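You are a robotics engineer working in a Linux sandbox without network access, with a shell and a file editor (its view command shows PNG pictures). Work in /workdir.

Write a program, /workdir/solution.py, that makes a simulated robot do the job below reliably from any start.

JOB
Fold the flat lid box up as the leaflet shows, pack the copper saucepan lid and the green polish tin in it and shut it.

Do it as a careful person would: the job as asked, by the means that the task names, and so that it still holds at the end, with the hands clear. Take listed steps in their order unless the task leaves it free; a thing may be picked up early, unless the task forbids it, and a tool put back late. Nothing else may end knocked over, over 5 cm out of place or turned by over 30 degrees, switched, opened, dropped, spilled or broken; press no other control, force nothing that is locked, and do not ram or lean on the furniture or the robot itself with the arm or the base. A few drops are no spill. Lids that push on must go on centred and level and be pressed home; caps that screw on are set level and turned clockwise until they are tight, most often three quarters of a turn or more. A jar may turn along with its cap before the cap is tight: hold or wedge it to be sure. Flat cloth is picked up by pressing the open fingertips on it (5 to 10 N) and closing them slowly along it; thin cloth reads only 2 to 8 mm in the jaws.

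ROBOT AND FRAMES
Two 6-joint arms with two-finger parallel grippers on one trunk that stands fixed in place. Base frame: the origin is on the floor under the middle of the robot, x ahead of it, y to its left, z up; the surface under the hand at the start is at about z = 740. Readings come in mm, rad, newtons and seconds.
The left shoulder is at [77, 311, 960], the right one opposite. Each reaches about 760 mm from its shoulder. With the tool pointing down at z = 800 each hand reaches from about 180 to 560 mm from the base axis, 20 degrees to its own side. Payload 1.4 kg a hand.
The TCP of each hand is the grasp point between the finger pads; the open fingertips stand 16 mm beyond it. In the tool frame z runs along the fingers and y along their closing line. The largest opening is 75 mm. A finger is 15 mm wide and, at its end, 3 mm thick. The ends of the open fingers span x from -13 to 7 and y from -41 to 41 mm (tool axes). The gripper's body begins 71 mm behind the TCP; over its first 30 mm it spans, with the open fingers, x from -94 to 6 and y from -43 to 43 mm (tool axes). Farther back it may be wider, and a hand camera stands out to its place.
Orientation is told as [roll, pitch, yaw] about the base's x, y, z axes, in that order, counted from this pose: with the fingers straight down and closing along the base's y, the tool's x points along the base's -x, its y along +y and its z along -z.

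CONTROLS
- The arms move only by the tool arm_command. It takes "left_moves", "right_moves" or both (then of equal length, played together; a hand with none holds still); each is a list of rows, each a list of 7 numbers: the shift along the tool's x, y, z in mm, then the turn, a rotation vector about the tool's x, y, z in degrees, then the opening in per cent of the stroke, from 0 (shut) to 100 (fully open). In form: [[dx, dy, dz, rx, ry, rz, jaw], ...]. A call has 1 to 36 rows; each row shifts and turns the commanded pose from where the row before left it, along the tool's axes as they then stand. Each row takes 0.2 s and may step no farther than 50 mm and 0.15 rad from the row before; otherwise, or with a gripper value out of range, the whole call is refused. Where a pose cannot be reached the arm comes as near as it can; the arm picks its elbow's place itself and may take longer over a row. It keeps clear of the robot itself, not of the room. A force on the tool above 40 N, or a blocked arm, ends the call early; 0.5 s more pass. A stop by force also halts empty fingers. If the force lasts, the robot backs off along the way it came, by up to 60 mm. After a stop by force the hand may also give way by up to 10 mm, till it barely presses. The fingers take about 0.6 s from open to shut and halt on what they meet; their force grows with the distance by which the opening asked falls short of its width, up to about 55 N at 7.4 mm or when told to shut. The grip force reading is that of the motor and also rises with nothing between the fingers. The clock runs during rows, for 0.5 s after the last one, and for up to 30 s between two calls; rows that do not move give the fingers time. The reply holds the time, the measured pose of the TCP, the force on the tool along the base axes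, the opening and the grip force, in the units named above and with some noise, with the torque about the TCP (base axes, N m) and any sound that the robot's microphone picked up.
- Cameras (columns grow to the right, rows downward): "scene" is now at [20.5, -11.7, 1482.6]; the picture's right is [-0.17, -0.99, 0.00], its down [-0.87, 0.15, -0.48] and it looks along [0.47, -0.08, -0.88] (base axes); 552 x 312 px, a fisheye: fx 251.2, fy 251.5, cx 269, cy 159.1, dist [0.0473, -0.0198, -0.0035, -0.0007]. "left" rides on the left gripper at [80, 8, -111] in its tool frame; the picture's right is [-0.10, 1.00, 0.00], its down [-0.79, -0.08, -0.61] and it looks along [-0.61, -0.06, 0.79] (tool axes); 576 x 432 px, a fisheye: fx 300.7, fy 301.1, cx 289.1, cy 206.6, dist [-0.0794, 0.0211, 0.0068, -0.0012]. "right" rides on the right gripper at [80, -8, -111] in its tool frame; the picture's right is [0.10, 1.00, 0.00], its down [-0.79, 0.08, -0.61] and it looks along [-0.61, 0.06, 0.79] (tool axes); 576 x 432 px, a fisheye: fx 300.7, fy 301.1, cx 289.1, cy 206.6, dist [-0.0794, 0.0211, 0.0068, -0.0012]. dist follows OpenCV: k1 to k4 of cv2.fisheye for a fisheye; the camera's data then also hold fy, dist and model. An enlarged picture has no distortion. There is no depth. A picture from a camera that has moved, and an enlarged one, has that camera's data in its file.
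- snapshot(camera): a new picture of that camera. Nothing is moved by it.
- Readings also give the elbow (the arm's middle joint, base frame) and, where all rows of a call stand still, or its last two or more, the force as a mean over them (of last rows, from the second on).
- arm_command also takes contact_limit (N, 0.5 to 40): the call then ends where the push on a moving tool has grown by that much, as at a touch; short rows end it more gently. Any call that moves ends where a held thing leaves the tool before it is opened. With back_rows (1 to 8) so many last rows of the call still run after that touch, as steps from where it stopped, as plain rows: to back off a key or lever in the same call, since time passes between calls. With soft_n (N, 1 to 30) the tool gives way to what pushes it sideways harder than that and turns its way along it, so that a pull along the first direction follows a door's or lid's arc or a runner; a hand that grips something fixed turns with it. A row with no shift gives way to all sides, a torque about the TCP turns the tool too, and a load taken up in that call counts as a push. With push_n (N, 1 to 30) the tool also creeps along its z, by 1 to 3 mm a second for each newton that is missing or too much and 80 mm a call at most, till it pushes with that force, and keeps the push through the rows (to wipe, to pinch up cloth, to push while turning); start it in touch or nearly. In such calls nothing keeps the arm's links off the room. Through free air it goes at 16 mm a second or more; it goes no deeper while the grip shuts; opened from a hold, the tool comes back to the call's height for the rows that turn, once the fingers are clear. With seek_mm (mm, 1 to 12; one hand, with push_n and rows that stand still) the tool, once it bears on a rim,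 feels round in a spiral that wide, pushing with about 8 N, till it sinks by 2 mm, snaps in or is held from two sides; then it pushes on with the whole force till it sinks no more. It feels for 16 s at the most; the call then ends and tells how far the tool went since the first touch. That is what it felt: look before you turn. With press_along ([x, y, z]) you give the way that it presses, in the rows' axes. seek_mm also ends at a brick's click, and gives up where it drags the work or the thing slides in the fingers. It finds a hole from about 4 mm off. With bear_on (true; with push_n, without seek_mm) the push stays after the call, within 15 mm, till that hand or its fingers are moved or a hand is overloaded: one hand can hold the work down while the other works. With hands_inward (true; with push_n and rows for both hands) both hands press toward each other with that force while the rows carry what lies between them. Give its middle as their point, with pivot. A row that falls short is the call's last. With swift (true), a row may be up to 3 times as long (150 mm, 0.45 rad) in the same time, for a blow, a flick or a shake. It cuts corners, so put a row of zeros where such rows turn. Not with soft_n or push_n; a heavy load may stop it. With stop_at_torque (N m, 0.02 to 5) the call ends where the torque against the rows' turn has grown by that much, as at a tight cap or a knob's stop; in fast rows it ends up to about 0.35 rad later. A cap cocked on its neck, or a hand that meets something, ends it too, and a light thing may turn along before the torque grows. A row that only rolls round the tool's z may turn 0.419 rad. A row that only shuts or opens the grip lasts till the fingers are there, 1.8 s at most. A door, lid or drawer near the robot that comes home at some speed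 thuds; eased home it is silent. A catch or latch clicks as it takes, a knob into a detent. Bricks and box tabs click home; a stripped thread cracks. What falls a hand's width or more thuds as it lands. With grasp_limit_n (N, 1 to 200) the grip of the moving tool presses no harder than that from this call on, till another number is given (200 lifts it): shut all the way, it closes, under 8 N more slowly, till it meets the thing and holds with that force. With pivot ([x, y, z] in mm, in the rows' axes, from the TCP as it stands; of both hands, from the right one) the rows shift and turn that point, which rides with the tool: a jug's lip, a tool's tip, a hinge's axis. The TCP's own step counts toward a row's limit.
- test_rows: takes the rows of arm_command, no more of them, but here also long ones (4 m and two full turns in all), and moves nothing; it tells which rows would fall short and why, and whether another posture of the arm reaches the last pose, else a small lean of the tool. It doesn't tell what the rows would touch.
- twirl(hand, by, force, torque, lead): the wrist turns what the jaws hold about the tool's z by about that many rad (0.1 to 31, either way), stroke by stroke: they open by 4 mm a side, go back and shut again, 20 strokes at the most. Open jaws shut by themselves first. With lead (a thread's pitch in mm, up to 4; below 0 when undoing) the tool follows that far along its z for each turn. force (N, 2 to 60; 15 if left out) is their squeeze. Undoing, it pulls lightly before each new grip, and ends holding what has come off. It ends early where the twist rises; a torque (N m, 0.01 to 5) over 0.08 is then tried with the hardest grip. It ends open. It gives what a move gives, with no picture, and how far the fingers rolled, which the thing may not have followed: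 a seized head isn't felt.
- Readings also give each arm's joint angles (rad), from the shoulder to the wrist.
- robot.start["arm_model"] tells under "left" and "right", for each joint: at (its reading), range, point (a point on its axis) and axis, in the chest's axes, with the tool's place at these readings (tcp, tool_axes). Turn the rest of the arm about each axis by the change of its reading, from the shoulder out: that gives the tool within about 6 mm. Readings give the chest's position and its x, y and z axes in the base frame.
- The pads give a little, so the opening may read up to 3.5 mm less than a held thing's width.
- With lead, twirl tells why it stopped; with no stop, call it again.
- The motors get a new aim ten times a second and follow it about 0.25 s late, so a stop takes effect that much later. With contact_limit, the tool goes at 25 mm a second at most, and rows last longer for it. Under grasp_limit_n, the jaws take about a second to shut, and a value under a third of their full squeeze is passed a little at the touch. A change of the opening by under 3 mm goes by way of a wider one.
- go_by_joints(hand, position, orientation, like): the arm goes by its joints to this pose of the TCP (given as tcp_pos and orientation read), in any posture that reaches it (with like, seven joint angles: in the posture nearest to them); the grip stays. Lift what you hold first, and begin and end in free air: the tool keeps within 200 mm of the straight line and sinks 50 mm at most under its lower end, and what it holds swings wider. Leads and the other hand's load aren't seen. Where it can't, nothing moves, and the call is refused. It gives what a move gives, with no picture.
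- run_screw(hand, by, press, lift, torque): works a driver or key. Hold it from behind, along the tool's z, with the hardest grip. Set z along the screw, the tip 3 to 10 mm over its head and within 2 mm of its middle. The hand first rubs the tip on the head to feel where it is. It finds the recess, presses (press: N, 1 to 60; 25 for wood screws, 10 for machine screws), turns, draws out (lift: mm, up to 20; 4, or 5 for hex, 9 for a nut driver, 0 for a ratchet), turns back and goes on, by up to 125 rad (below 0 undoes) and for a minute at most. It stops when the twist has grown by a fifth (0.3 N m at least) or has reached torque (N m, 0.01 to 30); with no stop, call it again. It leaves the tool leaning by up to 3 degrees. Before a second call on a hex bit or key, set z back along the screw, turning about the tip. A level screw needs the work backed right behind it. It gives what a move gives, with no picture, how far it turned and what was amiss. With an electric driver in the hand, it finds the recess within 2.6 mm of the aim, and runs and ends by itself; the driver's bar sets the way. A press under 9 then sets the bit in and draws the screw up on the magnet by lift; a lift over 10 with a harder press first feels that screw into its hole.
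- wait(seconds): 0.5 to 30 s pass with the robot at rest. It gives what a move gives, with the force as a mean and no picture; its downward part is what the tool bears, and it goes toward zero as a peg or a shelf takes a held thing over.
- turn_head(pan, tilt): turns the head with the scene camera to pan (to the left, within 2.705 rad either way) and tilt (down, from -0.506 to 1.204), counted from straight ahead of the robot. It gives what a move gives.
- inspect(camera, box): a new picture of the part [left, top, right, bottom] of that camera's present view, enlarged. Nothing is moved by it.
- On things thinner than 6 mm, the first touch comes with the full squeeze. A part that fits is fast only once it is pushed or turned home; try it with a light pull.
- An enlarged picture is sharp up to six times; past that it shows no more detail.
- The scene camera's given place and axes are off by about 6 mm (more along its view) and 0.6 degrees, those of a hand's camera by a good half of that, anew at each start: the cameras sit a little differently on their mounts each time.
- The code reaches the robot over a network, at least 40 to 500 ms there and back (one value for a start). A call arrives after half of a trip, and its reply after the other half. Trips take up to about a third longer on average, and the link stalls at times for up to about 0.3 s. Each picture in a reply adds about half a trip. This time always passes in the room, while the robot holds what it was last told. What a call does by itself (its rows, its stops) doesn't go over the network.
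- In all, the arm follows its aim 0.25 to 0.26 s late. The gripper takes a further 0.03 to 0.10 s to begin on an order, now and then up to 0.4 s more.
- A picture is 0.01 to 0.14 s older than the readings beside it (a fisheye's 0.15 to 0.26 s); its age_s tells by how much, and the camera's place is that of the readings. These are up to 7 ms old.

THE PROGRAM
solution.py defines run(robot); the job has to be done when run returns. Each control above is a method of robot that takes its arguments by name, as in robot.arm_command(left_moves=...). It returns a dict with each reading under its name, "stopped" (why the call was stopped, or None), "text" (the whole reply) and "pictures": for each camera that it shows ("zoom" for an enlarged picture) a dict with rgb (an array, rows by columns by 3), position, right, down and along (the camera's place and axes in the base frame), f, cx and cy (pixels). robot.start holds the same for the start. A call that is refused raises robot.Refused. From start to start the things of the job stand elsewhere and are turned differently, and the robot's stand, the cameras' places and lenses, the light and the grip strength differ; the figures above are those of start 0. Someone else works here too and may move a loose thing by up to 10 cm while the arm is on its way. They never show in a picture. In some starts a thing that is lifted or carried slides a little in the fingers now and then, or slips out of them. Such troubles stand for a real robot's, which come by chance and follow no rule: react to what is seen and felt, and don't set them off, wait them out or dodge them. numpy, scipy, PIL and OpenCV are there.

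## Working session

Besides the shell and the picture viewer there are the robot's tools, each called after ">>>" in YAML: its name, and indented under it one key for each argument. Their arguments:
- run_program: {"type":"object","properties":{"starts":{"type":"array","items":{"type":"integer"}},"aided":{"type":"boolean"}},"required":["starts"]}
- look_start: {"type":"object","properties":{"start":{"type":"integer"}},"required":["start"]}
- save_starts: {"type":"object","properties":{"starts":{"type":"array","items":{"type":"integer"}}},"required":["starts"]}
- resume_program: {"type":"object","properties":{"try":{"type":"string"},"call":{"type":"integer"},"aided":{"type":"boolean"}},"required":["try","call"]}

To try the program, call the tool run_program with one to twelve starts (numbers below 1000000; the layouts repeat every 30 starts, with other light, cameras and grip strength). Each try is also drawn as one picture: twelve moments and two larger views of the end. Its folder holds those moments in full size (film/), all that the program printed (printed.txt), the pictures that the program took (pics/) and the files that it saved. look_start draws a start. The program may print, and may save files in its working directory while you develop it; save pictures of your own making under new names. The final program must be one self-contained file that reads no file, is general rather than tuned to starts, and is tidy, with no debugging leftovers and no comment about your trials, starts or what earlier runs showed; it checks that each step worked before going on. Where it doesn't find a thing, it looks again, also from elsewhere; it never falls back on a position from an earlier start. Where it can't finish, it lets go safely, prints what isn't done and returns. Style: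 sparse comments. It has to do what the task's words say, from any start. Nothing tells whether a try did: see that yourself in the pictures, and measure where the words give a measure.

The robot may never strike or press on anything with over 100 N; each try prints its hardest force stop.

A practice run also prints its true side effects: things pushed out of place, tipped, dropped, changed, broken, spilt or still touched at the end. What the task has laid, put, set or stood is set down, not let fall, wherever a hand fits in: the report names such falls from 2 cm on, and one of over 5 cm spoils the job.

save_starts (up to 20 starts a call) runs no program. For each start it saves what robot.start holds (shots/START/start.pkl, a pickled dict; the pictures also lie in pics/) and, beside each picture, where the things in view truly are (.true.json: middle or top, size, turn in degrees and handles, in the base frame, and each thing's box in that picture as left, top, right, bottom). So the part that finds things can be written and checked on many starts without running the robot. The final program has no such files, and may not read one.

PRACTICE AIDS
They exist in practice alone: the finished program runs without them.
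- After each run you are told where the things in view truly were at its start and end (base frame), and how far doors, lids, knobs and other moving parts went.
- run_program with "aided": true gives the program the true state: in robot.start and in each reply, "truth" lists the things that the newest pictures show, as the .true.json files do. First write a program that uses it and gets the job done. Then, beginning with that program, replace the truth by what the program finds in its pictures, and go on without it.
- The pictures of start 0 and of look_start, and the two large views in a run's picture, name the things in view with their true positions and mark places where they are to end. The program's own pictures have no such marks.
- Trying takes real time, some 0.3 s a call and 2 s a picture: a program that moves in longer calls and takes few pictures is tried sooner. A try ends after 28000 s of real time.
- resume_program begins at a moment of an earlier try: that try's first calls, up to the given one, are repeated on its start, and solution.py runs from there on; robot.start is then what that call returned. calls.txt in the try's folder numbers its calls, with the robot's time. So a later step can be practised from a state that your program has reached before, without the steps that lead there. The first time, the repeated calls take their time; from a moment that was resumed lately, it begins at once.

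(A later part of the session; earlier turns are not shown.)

View /tmp/a.png

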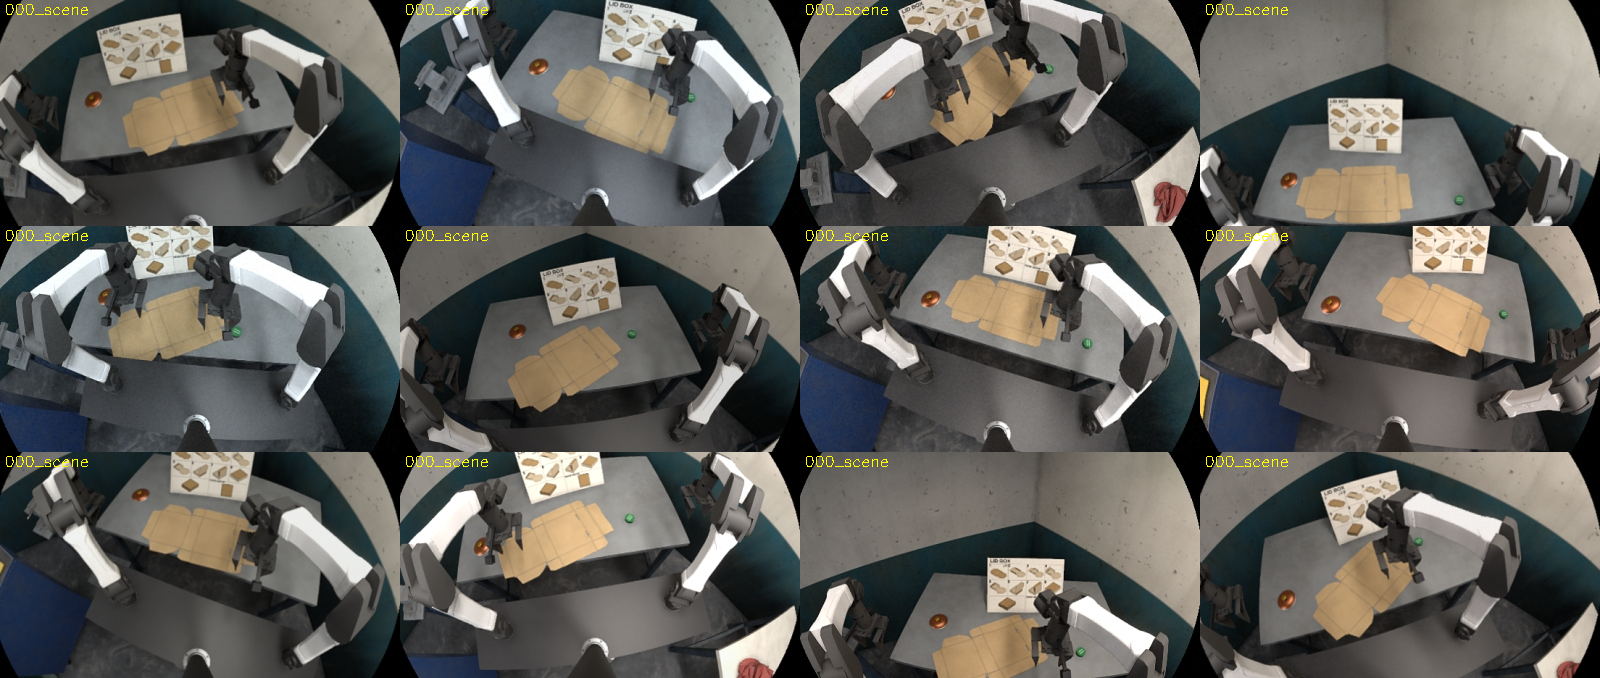

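```bash
cd /workdir && wc -l src/*.py && cat mk.sh last.sh
```

```text
  102 src/dev.py
  154 src/eye.py
   43 src/job0.py
  224 src/job1.py
  144 src/kin.py
   79 src/mot.py
   26 src/mot0.py
  108 src/vis.py
  124 src/ways.py
 1004 total
# usage: sh mk.sh [runs/X/state_Y.pkl ...]   (the state whose joint angles match is restored)
cat src/kin.py src/dev.py src/mot.py src/vis.py src/eye.py src/ways.py src/job0.py src/job1.py exp.py > solution.py
[ -n "$1" ] && python3 -c "
import zlib,base64,sys
print('STATE =',[base64.b64encode(zlib.compress(open(f,'rb').read())).decode() for f in sys.argv[1:]])" "$@" >> solution.py
python3 -m py_compile solution.py
# usage: sh last.sh [n_runs]
for d in $(ls -d runs/* | tail -${1:-1}); do echo $d; cat $d/out.txt; done; date
```

```bash
cd /workdir && cat src/kin.py src/dev.py src/mot.py
```

```text
import math

import cv2
import numpy as np
from scipy.optimize import least_squares
from scipy.spatial.transform import Rotation as Rot

TABLE = 740.0
HANDS = ('left', 'right')
DOWN = np.diag([-1.0, 1.0, -1.0])
TIP = np.array([0.0, 0.0, 16.0])
STIFFNESS = np.array([200e3, 300e3, 250e3, 20e3, 13e3, 12e3])
LIMITS = np.array([[-2.58, 3.02], [-1.536, 2.059], [0.035, 3.054], [-1.536, 1.536], [0.035, 3.107], [-2.059, 2.059]])


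def vec(*a):
    return np.array(a, float)


def unit(v):
    v = np.asarray(v, float)
    return v / np.linalg.norm(v)


def turn(axis, degrees):
    return cv2.Rodrigues(unit(axis) * math.radians(degrees))[0]


def spin(v):
    return cv2.Rodrigues(np.asarray(v, float))[0]


def rotvec(R):
    return Rot.from_matrix(R).as_rotvec()


X, Y, Z = np.eye(3)


def wrap(a):
    return (a + math.pi) % (2 * math.pi) - math.pi


def arm_base(hand):
    return vec(60, 300 if hand == 'left' else -300, 960)


def inverse(hand, p, R):
    """Joint angles (right-arm signs) for a TCP pose, and the spare reach in mm."""
    w = p - 166.5 * R[:, 2] - 44.0 * R[:, 0] - arm_base(hand)
    q1 = math.atan2(w[1], w[0])
    out, side = vec(math.cos(q1), math.sin(q1), 0), vec(-math.sin(q1), math.cos(q1), 0)
    pitch = math.atan2(R[:, 2] @ out, R[2, 2]) % (2 * math.pi)
    q5 = math.acos(np.clip(R[:, 2] @ side, -1, 1))
    r, h = w @ out - 20 - 73.8 * math.sin(pitch), w[2] - 73.8 * math.cos(pitch)
    d = math.hypot(r, h)
    bend = math.acos(np.clip((d * d - 264 ** 2 - 252.2 ** 2) / (2 * 264 * 252.2), -1, 1))
    q2 = math.atan2(r, h) - math.atan2(252.2 * math.sin(bend), 264 + 252.2 * math.cos(bend))
    q3 = bend + 0.2402
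    axis5 = math.cos(pitch) * out - math.sin(pitch) * Z
    q6 = math.atan2(-axis5 @ R[:, 1], axis5 @ R[:, 0])
    return vec(q1, q2, q3, wrap(pitch - q2 - q3), q5, q6), 516.2 - d


def forward(hand, q):
    """TCP pose, joint points and joint axes."""
    out, side = vec(math.cos(q[0]), math.sin(q[0]), 0), vec(-math.sin(q[0]), math.cos(q[0]), 0)

    def ray(a):
        return math.sin(a) * out + math.cos(a) * Z
    pitch = q[1] + q[2] + q[3]
    pts = [arm_base(hand)]
    for step in (20 * out, 264 * ray(q[1]), 252.2 * ray(q[1] + q[2] - 0.2402), 73.8 * ray(pitch), 0 * Z):
        pts.append(pts[-1] + step)
    axis5 = ray(pitch + math.pi / 2)
    z = math.sin(q[4]) * ray(pitch) + math.cos(q[4]) * side
    x = math.cos(q[5]) * axis5 + math.sin(q[5]) * np.cross(z, axis5)
    R = np.column_stack([x, np.cross(z, x), z])
    return pts[-1] + 166.5 * z + 44.0 * x, R, np.array(pts), np.array([Z, side, side, side, axis5, z])


def joints_of(reply, hand):
    q = np.delete(np.array(reply[hand + '_joint angles'], float), 2)
    if hand == 'left':
        q[0], q[4], q[5] = -q[0], math.pi - q[4], -q[5]
    return q


def pose_of(reply, hand):
    R = Rot.from_euler('xyz', reply[hand + '_orientation']).as_matrix() @ DOWN
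    return np.array(reply[hand + '_tcp_pos'], float), R


def true_pose(hand, p, R, error):
    """Where a TCP read at (p, R) is, given six joint offsets and a shift, and the sag of the wrist."""
    q = inverse(hand, p, R)[0]
    p0, R0, pts, axes = forward(hand, q)
    weight = pts[4] + 63 * R0[:, 2]
    sag = [k * np.cross(weight - pts[j], -Z) @ axes[j] for j, k in enumerate((0, 0, 0, 1.1e-4, 1.4e-4, 0))]
    p1, R1, _, _ = forward(hand, q + error[:6] + sag)
    return p + p1 - p0 + error[6:9], R1 @ R0.T @ R


def pushing(hand, point, force, offset=0):
    """The way point to command so that the soft arm stands at `point` while it exerts `force` at `offset` from its tip."""
    tip, R, jaw = point
    q = inverse(hand, tip - R @ TIP, R)[0]
    p0, R0, pts, axes = forward(hand, q)
    p1, R1, _, _ = forward(hand, q + (np.cross(tip + offset - pts, force) * axes).sum(1) / STIFFNESS)
    return tip + p1 + R1 @ TIP - p0 - R0 @ TIP, R1 @ R0.T @ R, jaw


def hand_balls(hand, jaw):
    """Spheres (x, y, z, radius) round the gripper and its camera, in tool axes."""
    balls = []
    for s in (-1, 1):
        for z in (13, 6, -3, -14, -27, -42, -57):
            r = 1.5 + 0.14 * (16 - z)
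            back = -7 - 0.55 * (16 - z) - 0.0055 * (16 - z) ** 2
            balls += [(x, s * (0.375 * jaw + r), z, r) for x in np.linspace(back + r, 7 - r, 5)]
    balls += [(x, y, -76, 13) for x in (-83, -57, -31, -5) for y in (-32, -11, 11, 32)]
    balls += [(-50, s * (y - 0.375 * jaw), -89, 8) for s in (-1, 1) for y in (60, 78)]
    balls += [(-44, 0, z, 31) for z in (-105, -130, -166)] + [(-82, 0, -100, 16)]
    balls += [(x, 0, -120, 7) for x in (-5, 10, 25, 40, 55, 70)]
    balls += [(88, 8 if hand == 'left' else -8, -121, 20)]
    return np.array(balls, float)


def arm_balls(hand, tip, R, jaw):
    p = tip - R @ TIP
    _, _, pts, axes = forward(hand, inverse(hand, p, R)[0])
    own = hand_balls(hand, jaw)
    own[:, :3] = own[:, :3] @ R.T + p
    rest = [(*(pts[4] - 66 * axes[4]), 38), (*(0.4 * pts[4] + 0.6 * pts[3] - 15 * axes[4]), 45), (*pts[3], 45)]
    rest += [(*(pts[2] + t * (pts[3] - pts[2])), 48) for t in np.linspace(0, 0.85, 7)]
    rest += [(*(pts[1] + t * (pts[2] - pts[1])), 42) for t in np.linspace(0, 0.85, 7)]
    return np.vstack([own, rest])


def gap(a, b):
    return (np.linalg.norm(a[:, None, :3] - b[None, :, :3], axis=2) - a[:, None, 3] - b[None, :, 3]).min()


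BALL_GROUPS = [slice(a, b) for a, b in ((0, 35), (35, 70), (70, 90), (90, 94), (94, 100), (100, 101), (101, 104), (103, 111), (111, 118))]


import pickle, time as _time
np.set_printoptions(precision=1, suppress=True, linewidth=200)
_OUT = open('out.txt', 'w')
SHORT = {'left side': 'S-', 'right side': 'S+', 'left front ear': 'FE-', 'right front ear': 'FE+', 'left back ear': 'BE-', 'right back ear': 'BE+', 'front wall': 'FW', 'wall top': 'WT', 'inner wall': 'IW', 'back wall': 'BW', 'lid': 'LID', 'left lid wing': 'W-', 'right lid wing': 'W+', 'lid flap': 'FL'}


def say(*a):
    print(*a, file=_OUT, flush=True)


class Logged:
    def __init__(self, robot):
        self._r = robot; self.start = robot.start; self.Refused = robot.Refused; self.log = []; self.n = 0; self.t0 = _time.time()
        self.truth = {}; self.take(robot.start)

    def take(self, r):
        self.fresh = {t['name']: t for t in r.get('truth') or []}
        t = self.fresh.get('flat lid box lid')
        if t and 'flat lid box back wall' not in self.fresh and 'flat lid box' in self.truth:
            b = self.fresh.get('flat lid box', self.truth['flat lid box']); c = turn(Z, -b['yaw']) @ (vec(*t['centre']) - vec(*b['centre'][:2], TABLE))
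            self.fresh['flat lid box back wall'] = {'now': min(np.arange(-10, 100, 0.5), key=lambda k: np.linalg.norm(on_lid(k, t['now'], 81.5) - c))}
        self.truth.update(self.fresh)

    def __getattr__(self, name):
        def f(**kw):
            r = getattr(self._r, name)(**kw)
            self.n += 1
            self.take(r)
            self.log.append((name, kw, {k: v for k, v in r.items()}))
            if name in ('arm_command', 'go_by_joints', 'wait'):
                extra = r['text'].split('head pan, tilt')[-1].split('\n')[1:]
                extra += [f'{k}: {v}' for k, v in r.items() if 'sound' in k or 'heard' in k]
                if extra: say('   !', self.n, ' | '.join(extra)[:300])
            return r
        return f

    def angles(self):
        b = self.truth.get('flat lid box', {})
        return (f"| {b['centre'][0]:.0f},{b['centre'][1]:.0f},{b['centre'][2] - 741:.0f} y{b['yaw']:.0f} t{b['tilt']} " if b else '') + ' '.join(f"{s}={self.fresh['flat lid box ' + n]['now']:.0f}" for n, s in SHORT.items() if abs(self.fresh.get('flat lid box ' + n, {}).get('now', 0)) > 1.5)

    def save(self):
        pickle.dump(self.log, open('log.pkl', 'wb'))
        say('real time', _time.time() - self.t0, 'calls', self.n)


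def show(a, tag, *hands):
    s = ''
    b = a.robot.truth.get('flat lid box'); place = vec(*b['centre'][:2], b['yaw']) if b else JOB[0].place
    for h in hands:
        p, R = a.tip(h); B = turn(Z, place[2]).T
        s += f" {h[0]} at {B @ (p - vec(*place[:2], TABLE))} o{a.now[h + '_opening']:.1f} g{a.now[h + '_gripper_force']:.0f} err {(B @ (p - a.aim(h)[0])).round()} F {(B @ a.now[h + '_ft_force']).round()}"
    g = gap(*[arm_balls(h, *a.aim(h)) for h in HANDS])
    say(a.robot.n, tag, ' '.join(s.replace('. ', ' ').replace('.]', ']').replace('[ ', '[').split()), f'gap{g:.0f}' if g < 60 else '', changed(a.robot.angles()))


def changed(s, last=[set()]):
    w = s.split(); out = ' '.join(x for x in w if x not in last[0] or x == '|'); last[0] = set(w); return out


JOB = []


def mark(job, name):
    """Save the program's state so that resume_program can go on from this call."""
    strip = lambda o: {k: v for k, v in vars(o).items() if k not in ('robot', 'arms', 'eyes', 'picture')}
    strip0 = strip
    strip = lambda o: {k: ('OBJ', type(v).__name__, {a: (b * 0 if a in ('rgb', 'hidden') else b) for a, b in vars(v).items()}) if type(v).__name__ in ('Camera', 'Box') else v for k, v in strip0(o).items()}
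    pickle.dump((strip(job), strip(job.arms), strip(job.eyes), job.robot.n, job.robot.truth), open(f'state_{name}.pkl', 'wb'))
    say('== MARK', name, 'call', job.robot.n, 'time', job.arms.now['time'], job.robot.angles())


def restore(robot, blob):
    import base64, zlib
    now = robot.wait(seconds=0.5)
    j, a, e, robot.n, t = min((pickle.loads(zlib.decompress(base64.b64decode(b))) for b in blob), key=lambda s: sum(abs(vec(*s[1]['now'][h + '_joint angles']) - now[h + '_joint angles']).sum() for h in HANDS))
    robot.n += 1
    j, a, e = [{k: _obj(v) for k, v in d.items()} for d in (j, a, e)]
    robot.truth = {**t, **robot.truth}
    job, arms, eyes = Job.__new__(Job), Arms.__new__(Arms), Eyes.__new__(Eyes)
    vars(job).update(j, robot=robot, arms=arms, eyes=eyes); vars(arms).update(a, robot=robot); vars(eyes).update(e, robot=robot, arms=arms)
    return job


def _obj(v):
    if not (isinstance(v, tuple) and v and isinstance(v[0], str) and v[0] == 'OBJ'): return v
    k = globals()[v[1]]; c = k.__new__(k); vars(c).update(v[2]); return c


def run(robot):
    import traceback
    robot = Logged(robot); job = None
    try:
        job = restore(robot, STATE) if 'STATE' in globals() else Job(robot)
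        JOB.append(job); go(job, job.arms, robot)
    except Exception:
        say(''.join(traceback.format_exc().splitlines(True)[-1:]), [f.lineno for f in traceback.extract_tb(__import__('sys').exc_info()[2])])
        if job: show(job.arms, 'crash', *HANDS)
    finally:
        if job: mark(job, 'end')
        robot.save()


def tool(yaw, lean=0.0, toward=0.0):
    """Tool axes: fingers down, the body side at `yaw`, the hand leaning `lean` degrees to the bearing `toward`."""
    return turn(turn(Z, toward) @ Y, lean) @ turn(Z, yaw) @ DOWN


class Stopped(Exception):
    """A move ended early."""


class Arms:
    """Turns way points (fingertip, tool axes, jaw) into rows and keeps track of the commanded poses."""

    def __init__(self, robot):
        self.robot = robot
        self.error = {h: np.zeros(9) for h in HANDS}
        self.now = robot.wait(seconds=0.5)
        self.sent = {h: pose_of(self.now, h) for h in HANDS}
        self.jaw = {h: min(100.0, self.now[h + '_opening'] / 0.75) for h in HANDS}

    def to_tip(self, hand, p, R):
        p, R = true_pose(hand, p, R, self.error[hand])
        return p + R @ TIP, R

    def to_reading(self, hand, tip, axes):
        p, R = tip - axes @ TIP, axes
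        for _ in range(3):
            got, S = true_pose(hand, p, R, self.error[hand])
            p, R = p + tip - axes @ TIP - got, axes @ S.T @ R
        return p, Rot.from_matrix(R).as_matrix()

    def tip(self, hand):
        return self.to_tip(hand, *pose_of(self.now, hand))

    def aim(self, hand):
        return (*self.to_tip(hand, *self.sent[hand]), self.jaw[hand])

    def shifted(self, hand, by, jaw=None):
        p, R, j = self.aim(hand)
        return p + by, R, j if jaw is None else jaw

    def play(self, speed=200.0, settle=0, **ways):
        """Each way is a list of way points; the ways of both hands are played point for point."""
        options = {k: ways.pop(k) for k in list(ways) if k not in HANDS}
        track = {h: [self.aim(h)] for h in ways}
        for i in range(max(map(len, ways.values()))):
            legs, n = {}, 1
            for h, way in ways.items():
                p0, R0, j0 = track[h][-1]
                p, R, j = way[min(i, len(way) - 1)]
                legs[h] = p0, R0, j0, p - p0, rotvec(R0.T @ R), j - j0
                n = max(n, np.linalg.norm(p - p0) / (0.2 * speed), np.linalg.norm(legs[h][4]) / (0.4 if options.get('swift') else 0.135), abs(j - j0) / 35)
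            n = math.ceil(n - 1e-3)
            for h, (p0, R0, j0, dp, dr, dj) in legs.items():
                track[h] += [(p0 + dp * k / n, R0 @ spin(dr * k / n), j0 + dj * k / n) for k in range(1, n + 1)]
        track = {h: t[1:] + t[-1:] * settle for h, t in track.items()}
        for first in range(0, max(map(len, track.values())), 36):
            rows = {h + '_moves': [self.row(h, *point) for point in t[first:first + 36]] for h, t in track.items()}
            self.now = self.robot.arm_command(**rows, **options)
            trouble = self.now['stopped'] or next((s for s in self.now['text'].split('\n') if 'out of reach' in s), None)
            if trouble:
                self.sent.update({h: pose_of(self.now, h) for h in ways})
                raise Stopped(trouble)

    def row(self, hand, tip, axes, jaw):
        p0, R0 = self.sent[hand]
        p, R = self.sent[hand] = self.to_reading(hand, tip, axes)
        self.jaw[hand] = min(100.0, max(0.0, jaw))
        return [float(x) for x in (*R0.T @ (p - p0), *np.degrees(rotvec(R0.T @ R)), self.jaw[hand])]

    def press(self, **newtons):
        """Lower the hands in small steps until each bears its force."""
        for _ in range(15):
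            lack = {h: want - self.now[h + '_ft_force'][2] for h, want in newtons.items()}
            ways = {h: [self.shifted(h, -Z * min(3.5, 1 + f / 3))] for h, f in lack.items() if f > 0.5}
            if not ways:
                return
            self.play(**ways)
```

```bash
cd /workdir && cat src/vis.py src/eye.py src/job0.py
```

```text
class Camera:
    def __init__(self, picture):
        self.rgb = np.asarray(picture['rgb'])
        self.p = np.array(picture['position'], float)
        self.R = Rot.from_matrix(np.column_stack([picture[k] for k in ('right', 'down', 'along')])).as_matrix()
        self.f = vec(picture['f'], picture.get('fy', picture['f']))
        self.c = vec(picture['cx'], picture['cy'])
        self.k = np.array(picture['dist']) if picture.get('model') == 'fisheye' else None

    def bend(self, t):
        return t * (1 + np.polyval([*self.k[::-1], 0], t * t))

    def project(self, P):
        d = (P - self.p) @ self.R
        if self.k is None:
            return self.c + self.f * d[..., :2] / np.maximum(d[..., 2:], 1e-3)
        r = np.hypot(d[..., :1], d[..., 1:2]) + 1e-9
        return self.c + self.f * d[..., :2] * self.bend(np.minimum(np.arctan2(r, d[..., 2:]), 1.5)) / r

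    def rays(self, px):
        d = (np.asarray(px, float) - self.c) / self.f
        if self.k is not None:
            r = np.linalg.norm(d, axis=-1, keepdims=True) + 1e-9
            t = np.linspace(0, 1.45, 300)
            d = d * np.tan(np.interp(r, self.bend(t), t)) / r
        return np.concatenate([d, np.ones_like(d[..., :1])], -1) @ self.R.T

    def on_level(self, px, z):
        d = self.rays(px)
        return self.p + d * (z - self.p[2]) / d[..., 2:]

    def inside(self, px, margin=3):
        ok = ((px > margin) & (px < vec(*self.rgb.shape[1::-1]) - 1 - margin)).all(-1)
        return ok if self.k is None else ok & (np.linalg.norm((px - self.c) / self.f, axis=-1) < 0.97)


def sample(image, px):
    px = np.asarray(px, np.float32)
    flat = px.reshape(-1, px.shape[-2], 2)
    out = cv2.remap(image, flat[..., 0], flat[..., 1], cv2.INTER_LINEAR, borderMode=cv2.BORDER_REPLICATE)
    return out.reshape(px.shape[:-1] + image.shape[2:])


def mirrored(half):
    return half + [(-u, v) for u, v in half[::-1]]


def blank_panels():
    """name: (parent, point on the crease, direction away from it, outline); u runs across the blank, v toward the lid."""
    panels = {
        'base': (None, (0, 0), (0, 1), mirrored([(101.5, -86.6), (101.5, 86.6)])),
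        'front': ('base', (0, -86.6), (0, -1), mirrored([(103, -141.7), (103, -86.6)])),
        'top': ('front', (0, -141.7), (0, -1), mirrored([(99.3, -148.4), (99.5, -141.7)])),
        'inner': ('top', (0, -148.4), (0, -1), mirrored([(38.5, -202.3), (41, -205), (71.5, -205), (74, -202.3), (96.3, -202.3), (99.3, -148.4)])),
        'back': ('base', (0, 86.6), (0, 1), mirrored([(101.5, 86.6), (101.5, 141.6)])),
        'lid': ('back', (0, 141.6), (0, 1), mirrored([(97.2, 141.6), (97.2, 304.7)])),
        'flap': ('lid', (0, 304.7), (0, 1), mirrored([(92.5, 304.7), (81, 351.7)])),
    }
    for s, tag in ((1, '+'), (-1, '-')):
        def at(points, t=1):
            return [(s * u, t * v) for u, v in points][::s * t]
        ear = [(104.3, 83.3), (155.3, 83.3), (155.3, 123.5), (145, 143.3), (104.3, 143.3)]
        wing = [(97.2, 148), (106, 150), (116, 156.5), (125.5, 167), (135, 181.5), (144.3, 199.5), (144.3, 280), (97.2, 298)]
        panels['side' + tag] = ('base', (s * 101.5, 0), (s, 0), at([(101.5, -83.3), (157, -83.3), (157, 83.3), (101.5, 83.3)]))
        panels['front ear' + tag] = ('side' + tag, (s * 130, -83.3), (0, -1), at(ear, -1))
        panels['back ear' + tag] = ('side' + tag, (s * 130, 83.3), (0, 1), at(ear))
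        panels['wing' + tag] = ('lid', (s * 97.2, 223), (s, 0), at(wing))
    return panels


PANELS = blank_panels()
HALF = 1.4


def free_edges(step=6.0):
    """For each panel, points on its cut edges and their outward normals."""
    edges = {}
    for name, (_, _, _, outline) in PANELS.items():
        rows = []
        for a, b in zip(np.array(outline, float), np.roll(outline, -1, 0)):
            n = round(np.linalg.norm(b - a) / step)
            out = unit([b[1] - a[1], a[0] - b[0]])
            for t in (np.arange(n) + 0.5) / max(n, 1):
                p = a + t * (b - a)
                if all(cv2.pointPolygonTest(np.float32(o[3]), tuple(map(float, p + 5 * out)), True) < -0.5 for o in PANELS.values()):
                    rows.append([*p, 0, *out, 0])
        edges[name] = np.array(rows).reshape(-1, 6)
    return edges


EDGES = free_edges()


def cardness(rgb):
    c = rgb.astype(np.float32)
    return (c[..., 0] - c[..., 2]) / (c.sum(-1) + 150)


def panel_poses(place, angles):
    """For each panel, the turn and shift that take its flat mid-plane into the room."""
    poses = {}
    for name, (parent, crease, away, _) in PANELS.items():
        R, t = poses.get(parent) or (turn(Z, place[2]), vec(*place[:2], TABLE + HALF))
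        S, crease = turn((away[1], -away[0], 0), angles.get(name, 0)), vec(*crease, 0)
        poses[name] = R @ S, t + R @ (crease - S @ crease)
    return poses


FLAT = np.vstack(list(EDGES.values()))


def flat_outline(x, y, yaw):
    R = turn(Z, yaw)
    return FLAT[:, :3] @ R.T + vec(x, y, TABLE + 2 * HALF), FLAT[:, 3:] @ R.T


def image_normals(cam, P, along, out):
    px = cam.project(P)
    t = cam.project(P + along) - px
    n = t[:, ::-1] * vec(1, -1) / (np.linalg.norm(t, axis=1, keepdims=True) + 1e-9)
    return px, n * np.where(((cam.project(P + out) - px) * n).sum(1, keepdims=True) < 0, -1, 1)


def fit_flat(cam, place, spread, reaches):
    """Fit the flat blank's outline by moving the camera (first six of `spread`) and the blank (last three)."""
    p0, R0, K = cam.p, cam.R, cardness(cam.rgb)

    def outline(x):
        x = x * spread
        cam.p, cam.R = p0 + R0 @ x[:3], R0 @ spin(np.radians(x[3:6]))
        return flat_outline(*(place + x[6:]))

    def residuals(x):
        return np.r_[((cam.project(outline(x)[0][ok]) - hit[ok]) * n[ok]).sum(1) * 6 / reach, 0.5 * x]

    x = np.zeros(9)
    for reach in reaches:
        P, N = outline(x)
        px, n = image_normals(cam, P, np.cross(Z, N), N)
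        blur = 0.6 + reach / 20
        soft = cv2.GaussianBlur(K, (0, 0), blur)
        line = px[:, None] + np.linspace(-reach, reach, 61)[:, None] * n[:, None]
        step = sample(soft, line - 1.5 * blur * n[:, None]) - sample(soft, line + 1.5 * blur * n[:, None])
        step *= (sample(cam.hidden, line) == 0) & cam.inside(line)
        best = step.argmax(1)
        hit = line[np.arange(len(P)), best]
        ok = (step.max(1) > 0.04) & (best % 60 > 0) & cam.inside(px) & (sample(cam.hidden, px) == 0)
        x = least_squares(residuals, x, loss='cauchy').x
    return x * spread, int((abs(residuals(x)[:-9]) < 1.5).sum())


def find_flat(cam):
    """Rough place and yaw of the flat blank from a view of the whole table."""
    gx, gy = np.meshgrid(np.arange(-250, 1100, 5), np.arange(-750, 750, 5), indexing='ij')
    px = cam.project(np.stack([gx, gy, 0 * gx + TABLE], -1))
    K = sample(cardness(cam.rgb), px)
    seen = cam.inside(px) & (gx > 190) & (sample(cam.hidden, px) == 0)
    K = np.clip((K - np.median(K[seen & (gx < 900) & (abs(gy) < 550)]) - 0.06) / 0.03, -1, 1) * seen
    best = (-1, None)
    for yaw in range(-180, 180, 3):
        shape = np.zeros((161, 161), np.uint8)
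        for _, _, _, outline in PANELS.values():
            cv2.fillPoly(shape, [np.int32(np.round(np.array(outline) @ turn(Z, yaw)[1::-1, :2].T / 5 + 80))], 1)
        mask = 2 * shape.astype(np.float32) - cv2.dilate(shape, np.ones((9, 9), np.uint8))
        _, score, _, (j, i) = cv2.minMaxLoc(cv2.matchTemplate(K.astype(np.float32), mask / np.float32(shape.sum()), cv2.TM_CCORR))
        if score > best[0]:
            best = score, vec(gx[i + 80, 0], gy[0, j + 80], yaw)
    return best


def fingertip_pixels(cam):
    """The two open fingertips in a hand camera that is posed in tool axes."""
    grey = cam.rgb.astype(np.float32).mean(2)
    found = []
    for corner in TIP_CORNERS:
        grid = np.stack(np.meshgrid(np.arange(-25, 25, 0.25), np.arange(-28, 30, 0.25)), -1) + cam.project(corner)
        patch = sample(grey, grid)
        light, dark = np.median(patch[:40]), np.percentile(patch[-40:], 10)
        count, labels, stats, _ = cv2.connectedComponentsWithStats(np.uint8(patch < 0.6 * light + 0.4 * dark))
        if count < 2 or light < 2 * dark or np.ptp(np.percentile(patch[:40], [2, 98])) > 0.4 * light:
            found.append([np.nan] * 2)
            continue
        ys, xs = np.nonzero(labels == 1 + stats[1:, 4].argmax())
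        found.append(grid[0, 0] + vec(xs[ys < ys.min() + 10].mean(), ys.min()) / 4 if ys.min() > 8 else [np.nan] * 2)
    return found


TIP_CORNERS = np.array([[7.0, -39, 16], [7.0, 39, 16]])


def mounted(cam, error):
    cam.p, cam.R = cam.p + cam.R @ error[:3], cam.R @ spin(np.radians(error[3:6]))
    return cam


class Eyes:
    """Hands out pictures whose camera poses are corrected, with the robot's own parts masked."""

    def __init__(self, robot, arms):
        self.robot, self.arms = robot, arms
        self.mount = {name: np.zeros(6) for name in ('scene', *HANDS)}
        self.wide = None

    def correct(self, name, picture):
        cam = mounted(Camera(picture), self.mount[name])
        if name in HANDS:
            p, R = pose_of(self.arms.now, name)
            tp, tR = true_pose(name, p, R, self.arms.error[name])
            cam.p, cam.R = tp + tR @ R.T @ (cam.p - p), tR @ R.T @ cam.R
        cam.hidden = np.zeros(cam.rgb.shape[:2], np.uint8)
        for h in HANDS:
            balls = arm_balls(h, *self.arms.tip(h), self.arms.now[h + '_opening'] / 0.75)
            ring = np.array([math.cos(a) * cam.R[:, 0] + math.sin(a) * cam.R[:, 1] for a in np.arange(12) * math.pi / 6])
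            for part in BALL_GROUPS[:3] if h == name else BALL_GROUPS:
                rim = (balls[part, None, :3] + (balls[part, None, 3:] + 4) * ring).reshape(-1, 3)
                rim = rim[(rim - cam.p) @ cam.R[:, 2] > 20]
                if len(rim) > 2:
                    cv2.fillConvexPoly(cam.hidden, cv2.convexHull(np.int32(np.clip(cam.project(rim), -9000, 9000))), 255)
        return cam

    def look(self, name):
        self.picture = self.robot.snapshot(camera=name)['pictures'][name]
        cam = self.correct(name, self.picture)
        if name == 'scene':
            self.wide = cam
        return cam

    def zoom(self, points, margin=8):
        px = self.wide.project(points)
        box = np.clip(np.r_[px.min(0) - margin, px.max(0) + margin], 0, self.wide.rgb.shape[1::-1] * 2)
        return self.correct('scene', self.robot.inspect(camera='scene', box=[int(b) for b in box])['pictures']['zoom'])

    def sight_blank(self, hand, place):
        """One calibration view: the read TCP pose, the camera in tool axes, and its pose as the blank tells it."""
        cam = self.look(hand)
        _, support = fit_flat(cam, place, vec(10, 10, 10, 4, 4, 4, 0, 0, 0), (45, 30, 20, 12, 6, 3, 3))
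        p, R = pose_of(self.arms.now, hand)
        own = Camera(self.picture)
        own.p, own.R = R.T @ (own.p - p), R.T @ own.R
        return (p, R, own, cam) if support > 60 else None

    def calibrate(self, hand, views):
        spread = np.r_[np.radians([0.6, 0.7, 0.7, 3, 1.2, 3]), 14, 8, 6, 3.5, 3.5, 4.5, 0.35, 0.35, 0.35]
        tips = np.ma.median(np.ma.masked_invalid([fingertip_pixels(v[2]) for v in views]), 0)
        own = views[0][2]
        p0, R0 = own.p, own.R

        def residuals(x):
            own.p, own.R = p0, R0
            mounted(own, (x * spread)[9:])
            out = []
            for p, R, _, cam in views:
                tp, tR = true_pose(hand, p, R, x * spread)
                out += [*(tp + tR @ own.p - cam.p), *np.degrees(rotvec(tR @ own.R @ cam.R.T)) * 3]
            return np.r_[out, 3 * (own.project(TIP_CORNERS) - tips).filled(0).ravel(), 0.7 * x]

        fit = least_squares(residuals, np.zeros(15))
        fit = least_squares(residuals, fit.x, loss='cauchy', f_scale=2.5)
        self.arms.error[hand], self.mount[hand] = np.split(fit.x * spread, [9])
        return float(np.median(abs(fit.fun[:6 * len(views)])))


class Job:
    def __init__(self, robot):
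        self.robot = robot
        self.arms = Arms(robot)
        self.eyes = Eyes(robot, self.arms)

    def park(self, *hands, jaw=100):
        self.arms.play(**{h: [(vec(270, -470 * SIGN[h], 930), tool(-20 * SIGN[h]), jaw)] for h in hands})

    def survey(self):
        self.park(*HANDS)
        self.robot.turn_head(pan=0.1, tilt=1.1)
        score, place = find_flat(self.eyes.look('scene'))
        cam = self.eyes.zoom(flat_outline(*place)[0])
        x, support = fit_flat(cam, place, vec(5, 5, 8, 0.5, 0.5, 0.5, 50, 50, 20), (20, 12, 6, 3, 3))
        self.eyes.mount['scene'], self.place = x[:6], place + x[6:]
        say('blank', round(score, 2), place, self.place, support, x[:6])

    def find_blank(self):
        score, place = find_flat(self.eyes.look('scene'))
        cam = self.eyes.zoom(flat_outline(*place)[0])
        x, support = fit_flat(cam, place, vec(0, 0, 0, 0, 0, 0, 50, 50, 20), (20, 12, 6, 3, 3))
        self.place = place + x[6:]
        say('blank', round(score, 2), place, self.place, support, self.robot.angles())

    def at(self, u, v, w, axes, jaw=0):
        R = turn(Z, self.place[2])
        return vec(*self.place[:2], TABLE) + R @ vec(u, v, w), R @ axes, jaw

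    def calibrate(self):
        for h in HANDS:
            s, views = SIGN[h], []
            for x, y, z, yaw, lean, toward in ((-20, -70, 90, -45, 10, -130), (0, -40, 100, 0, 40, -90), (30, 0, 100, 35, 25, -140),
                                               (0, -50, 100, 90, 25, -150), (-30, -70, 90, 80, 5, -90), (-20, -30, 110, 10, 5, -130)):
                tip = vec(min(self.place[0], 430) + x, self.place[1] + s * y + (90 if h == 'left' else 0), TABLE + z)
                self.arms.play(settle=1, **{h: [(tip, tool(s * yaw, lean, s * toward), 100)]})
                views.append(self.eyes.sight_blank(h, self.place))
            views = [v for v in views if v]
            e = self.eyes.calibrate(h, views)
            say(h, len(views), round(e, 2), np.degrees(self.arms.error[h][:6]), self.arms.error[h][6:], self.eyes.mount[h])
            self.park(h)
```

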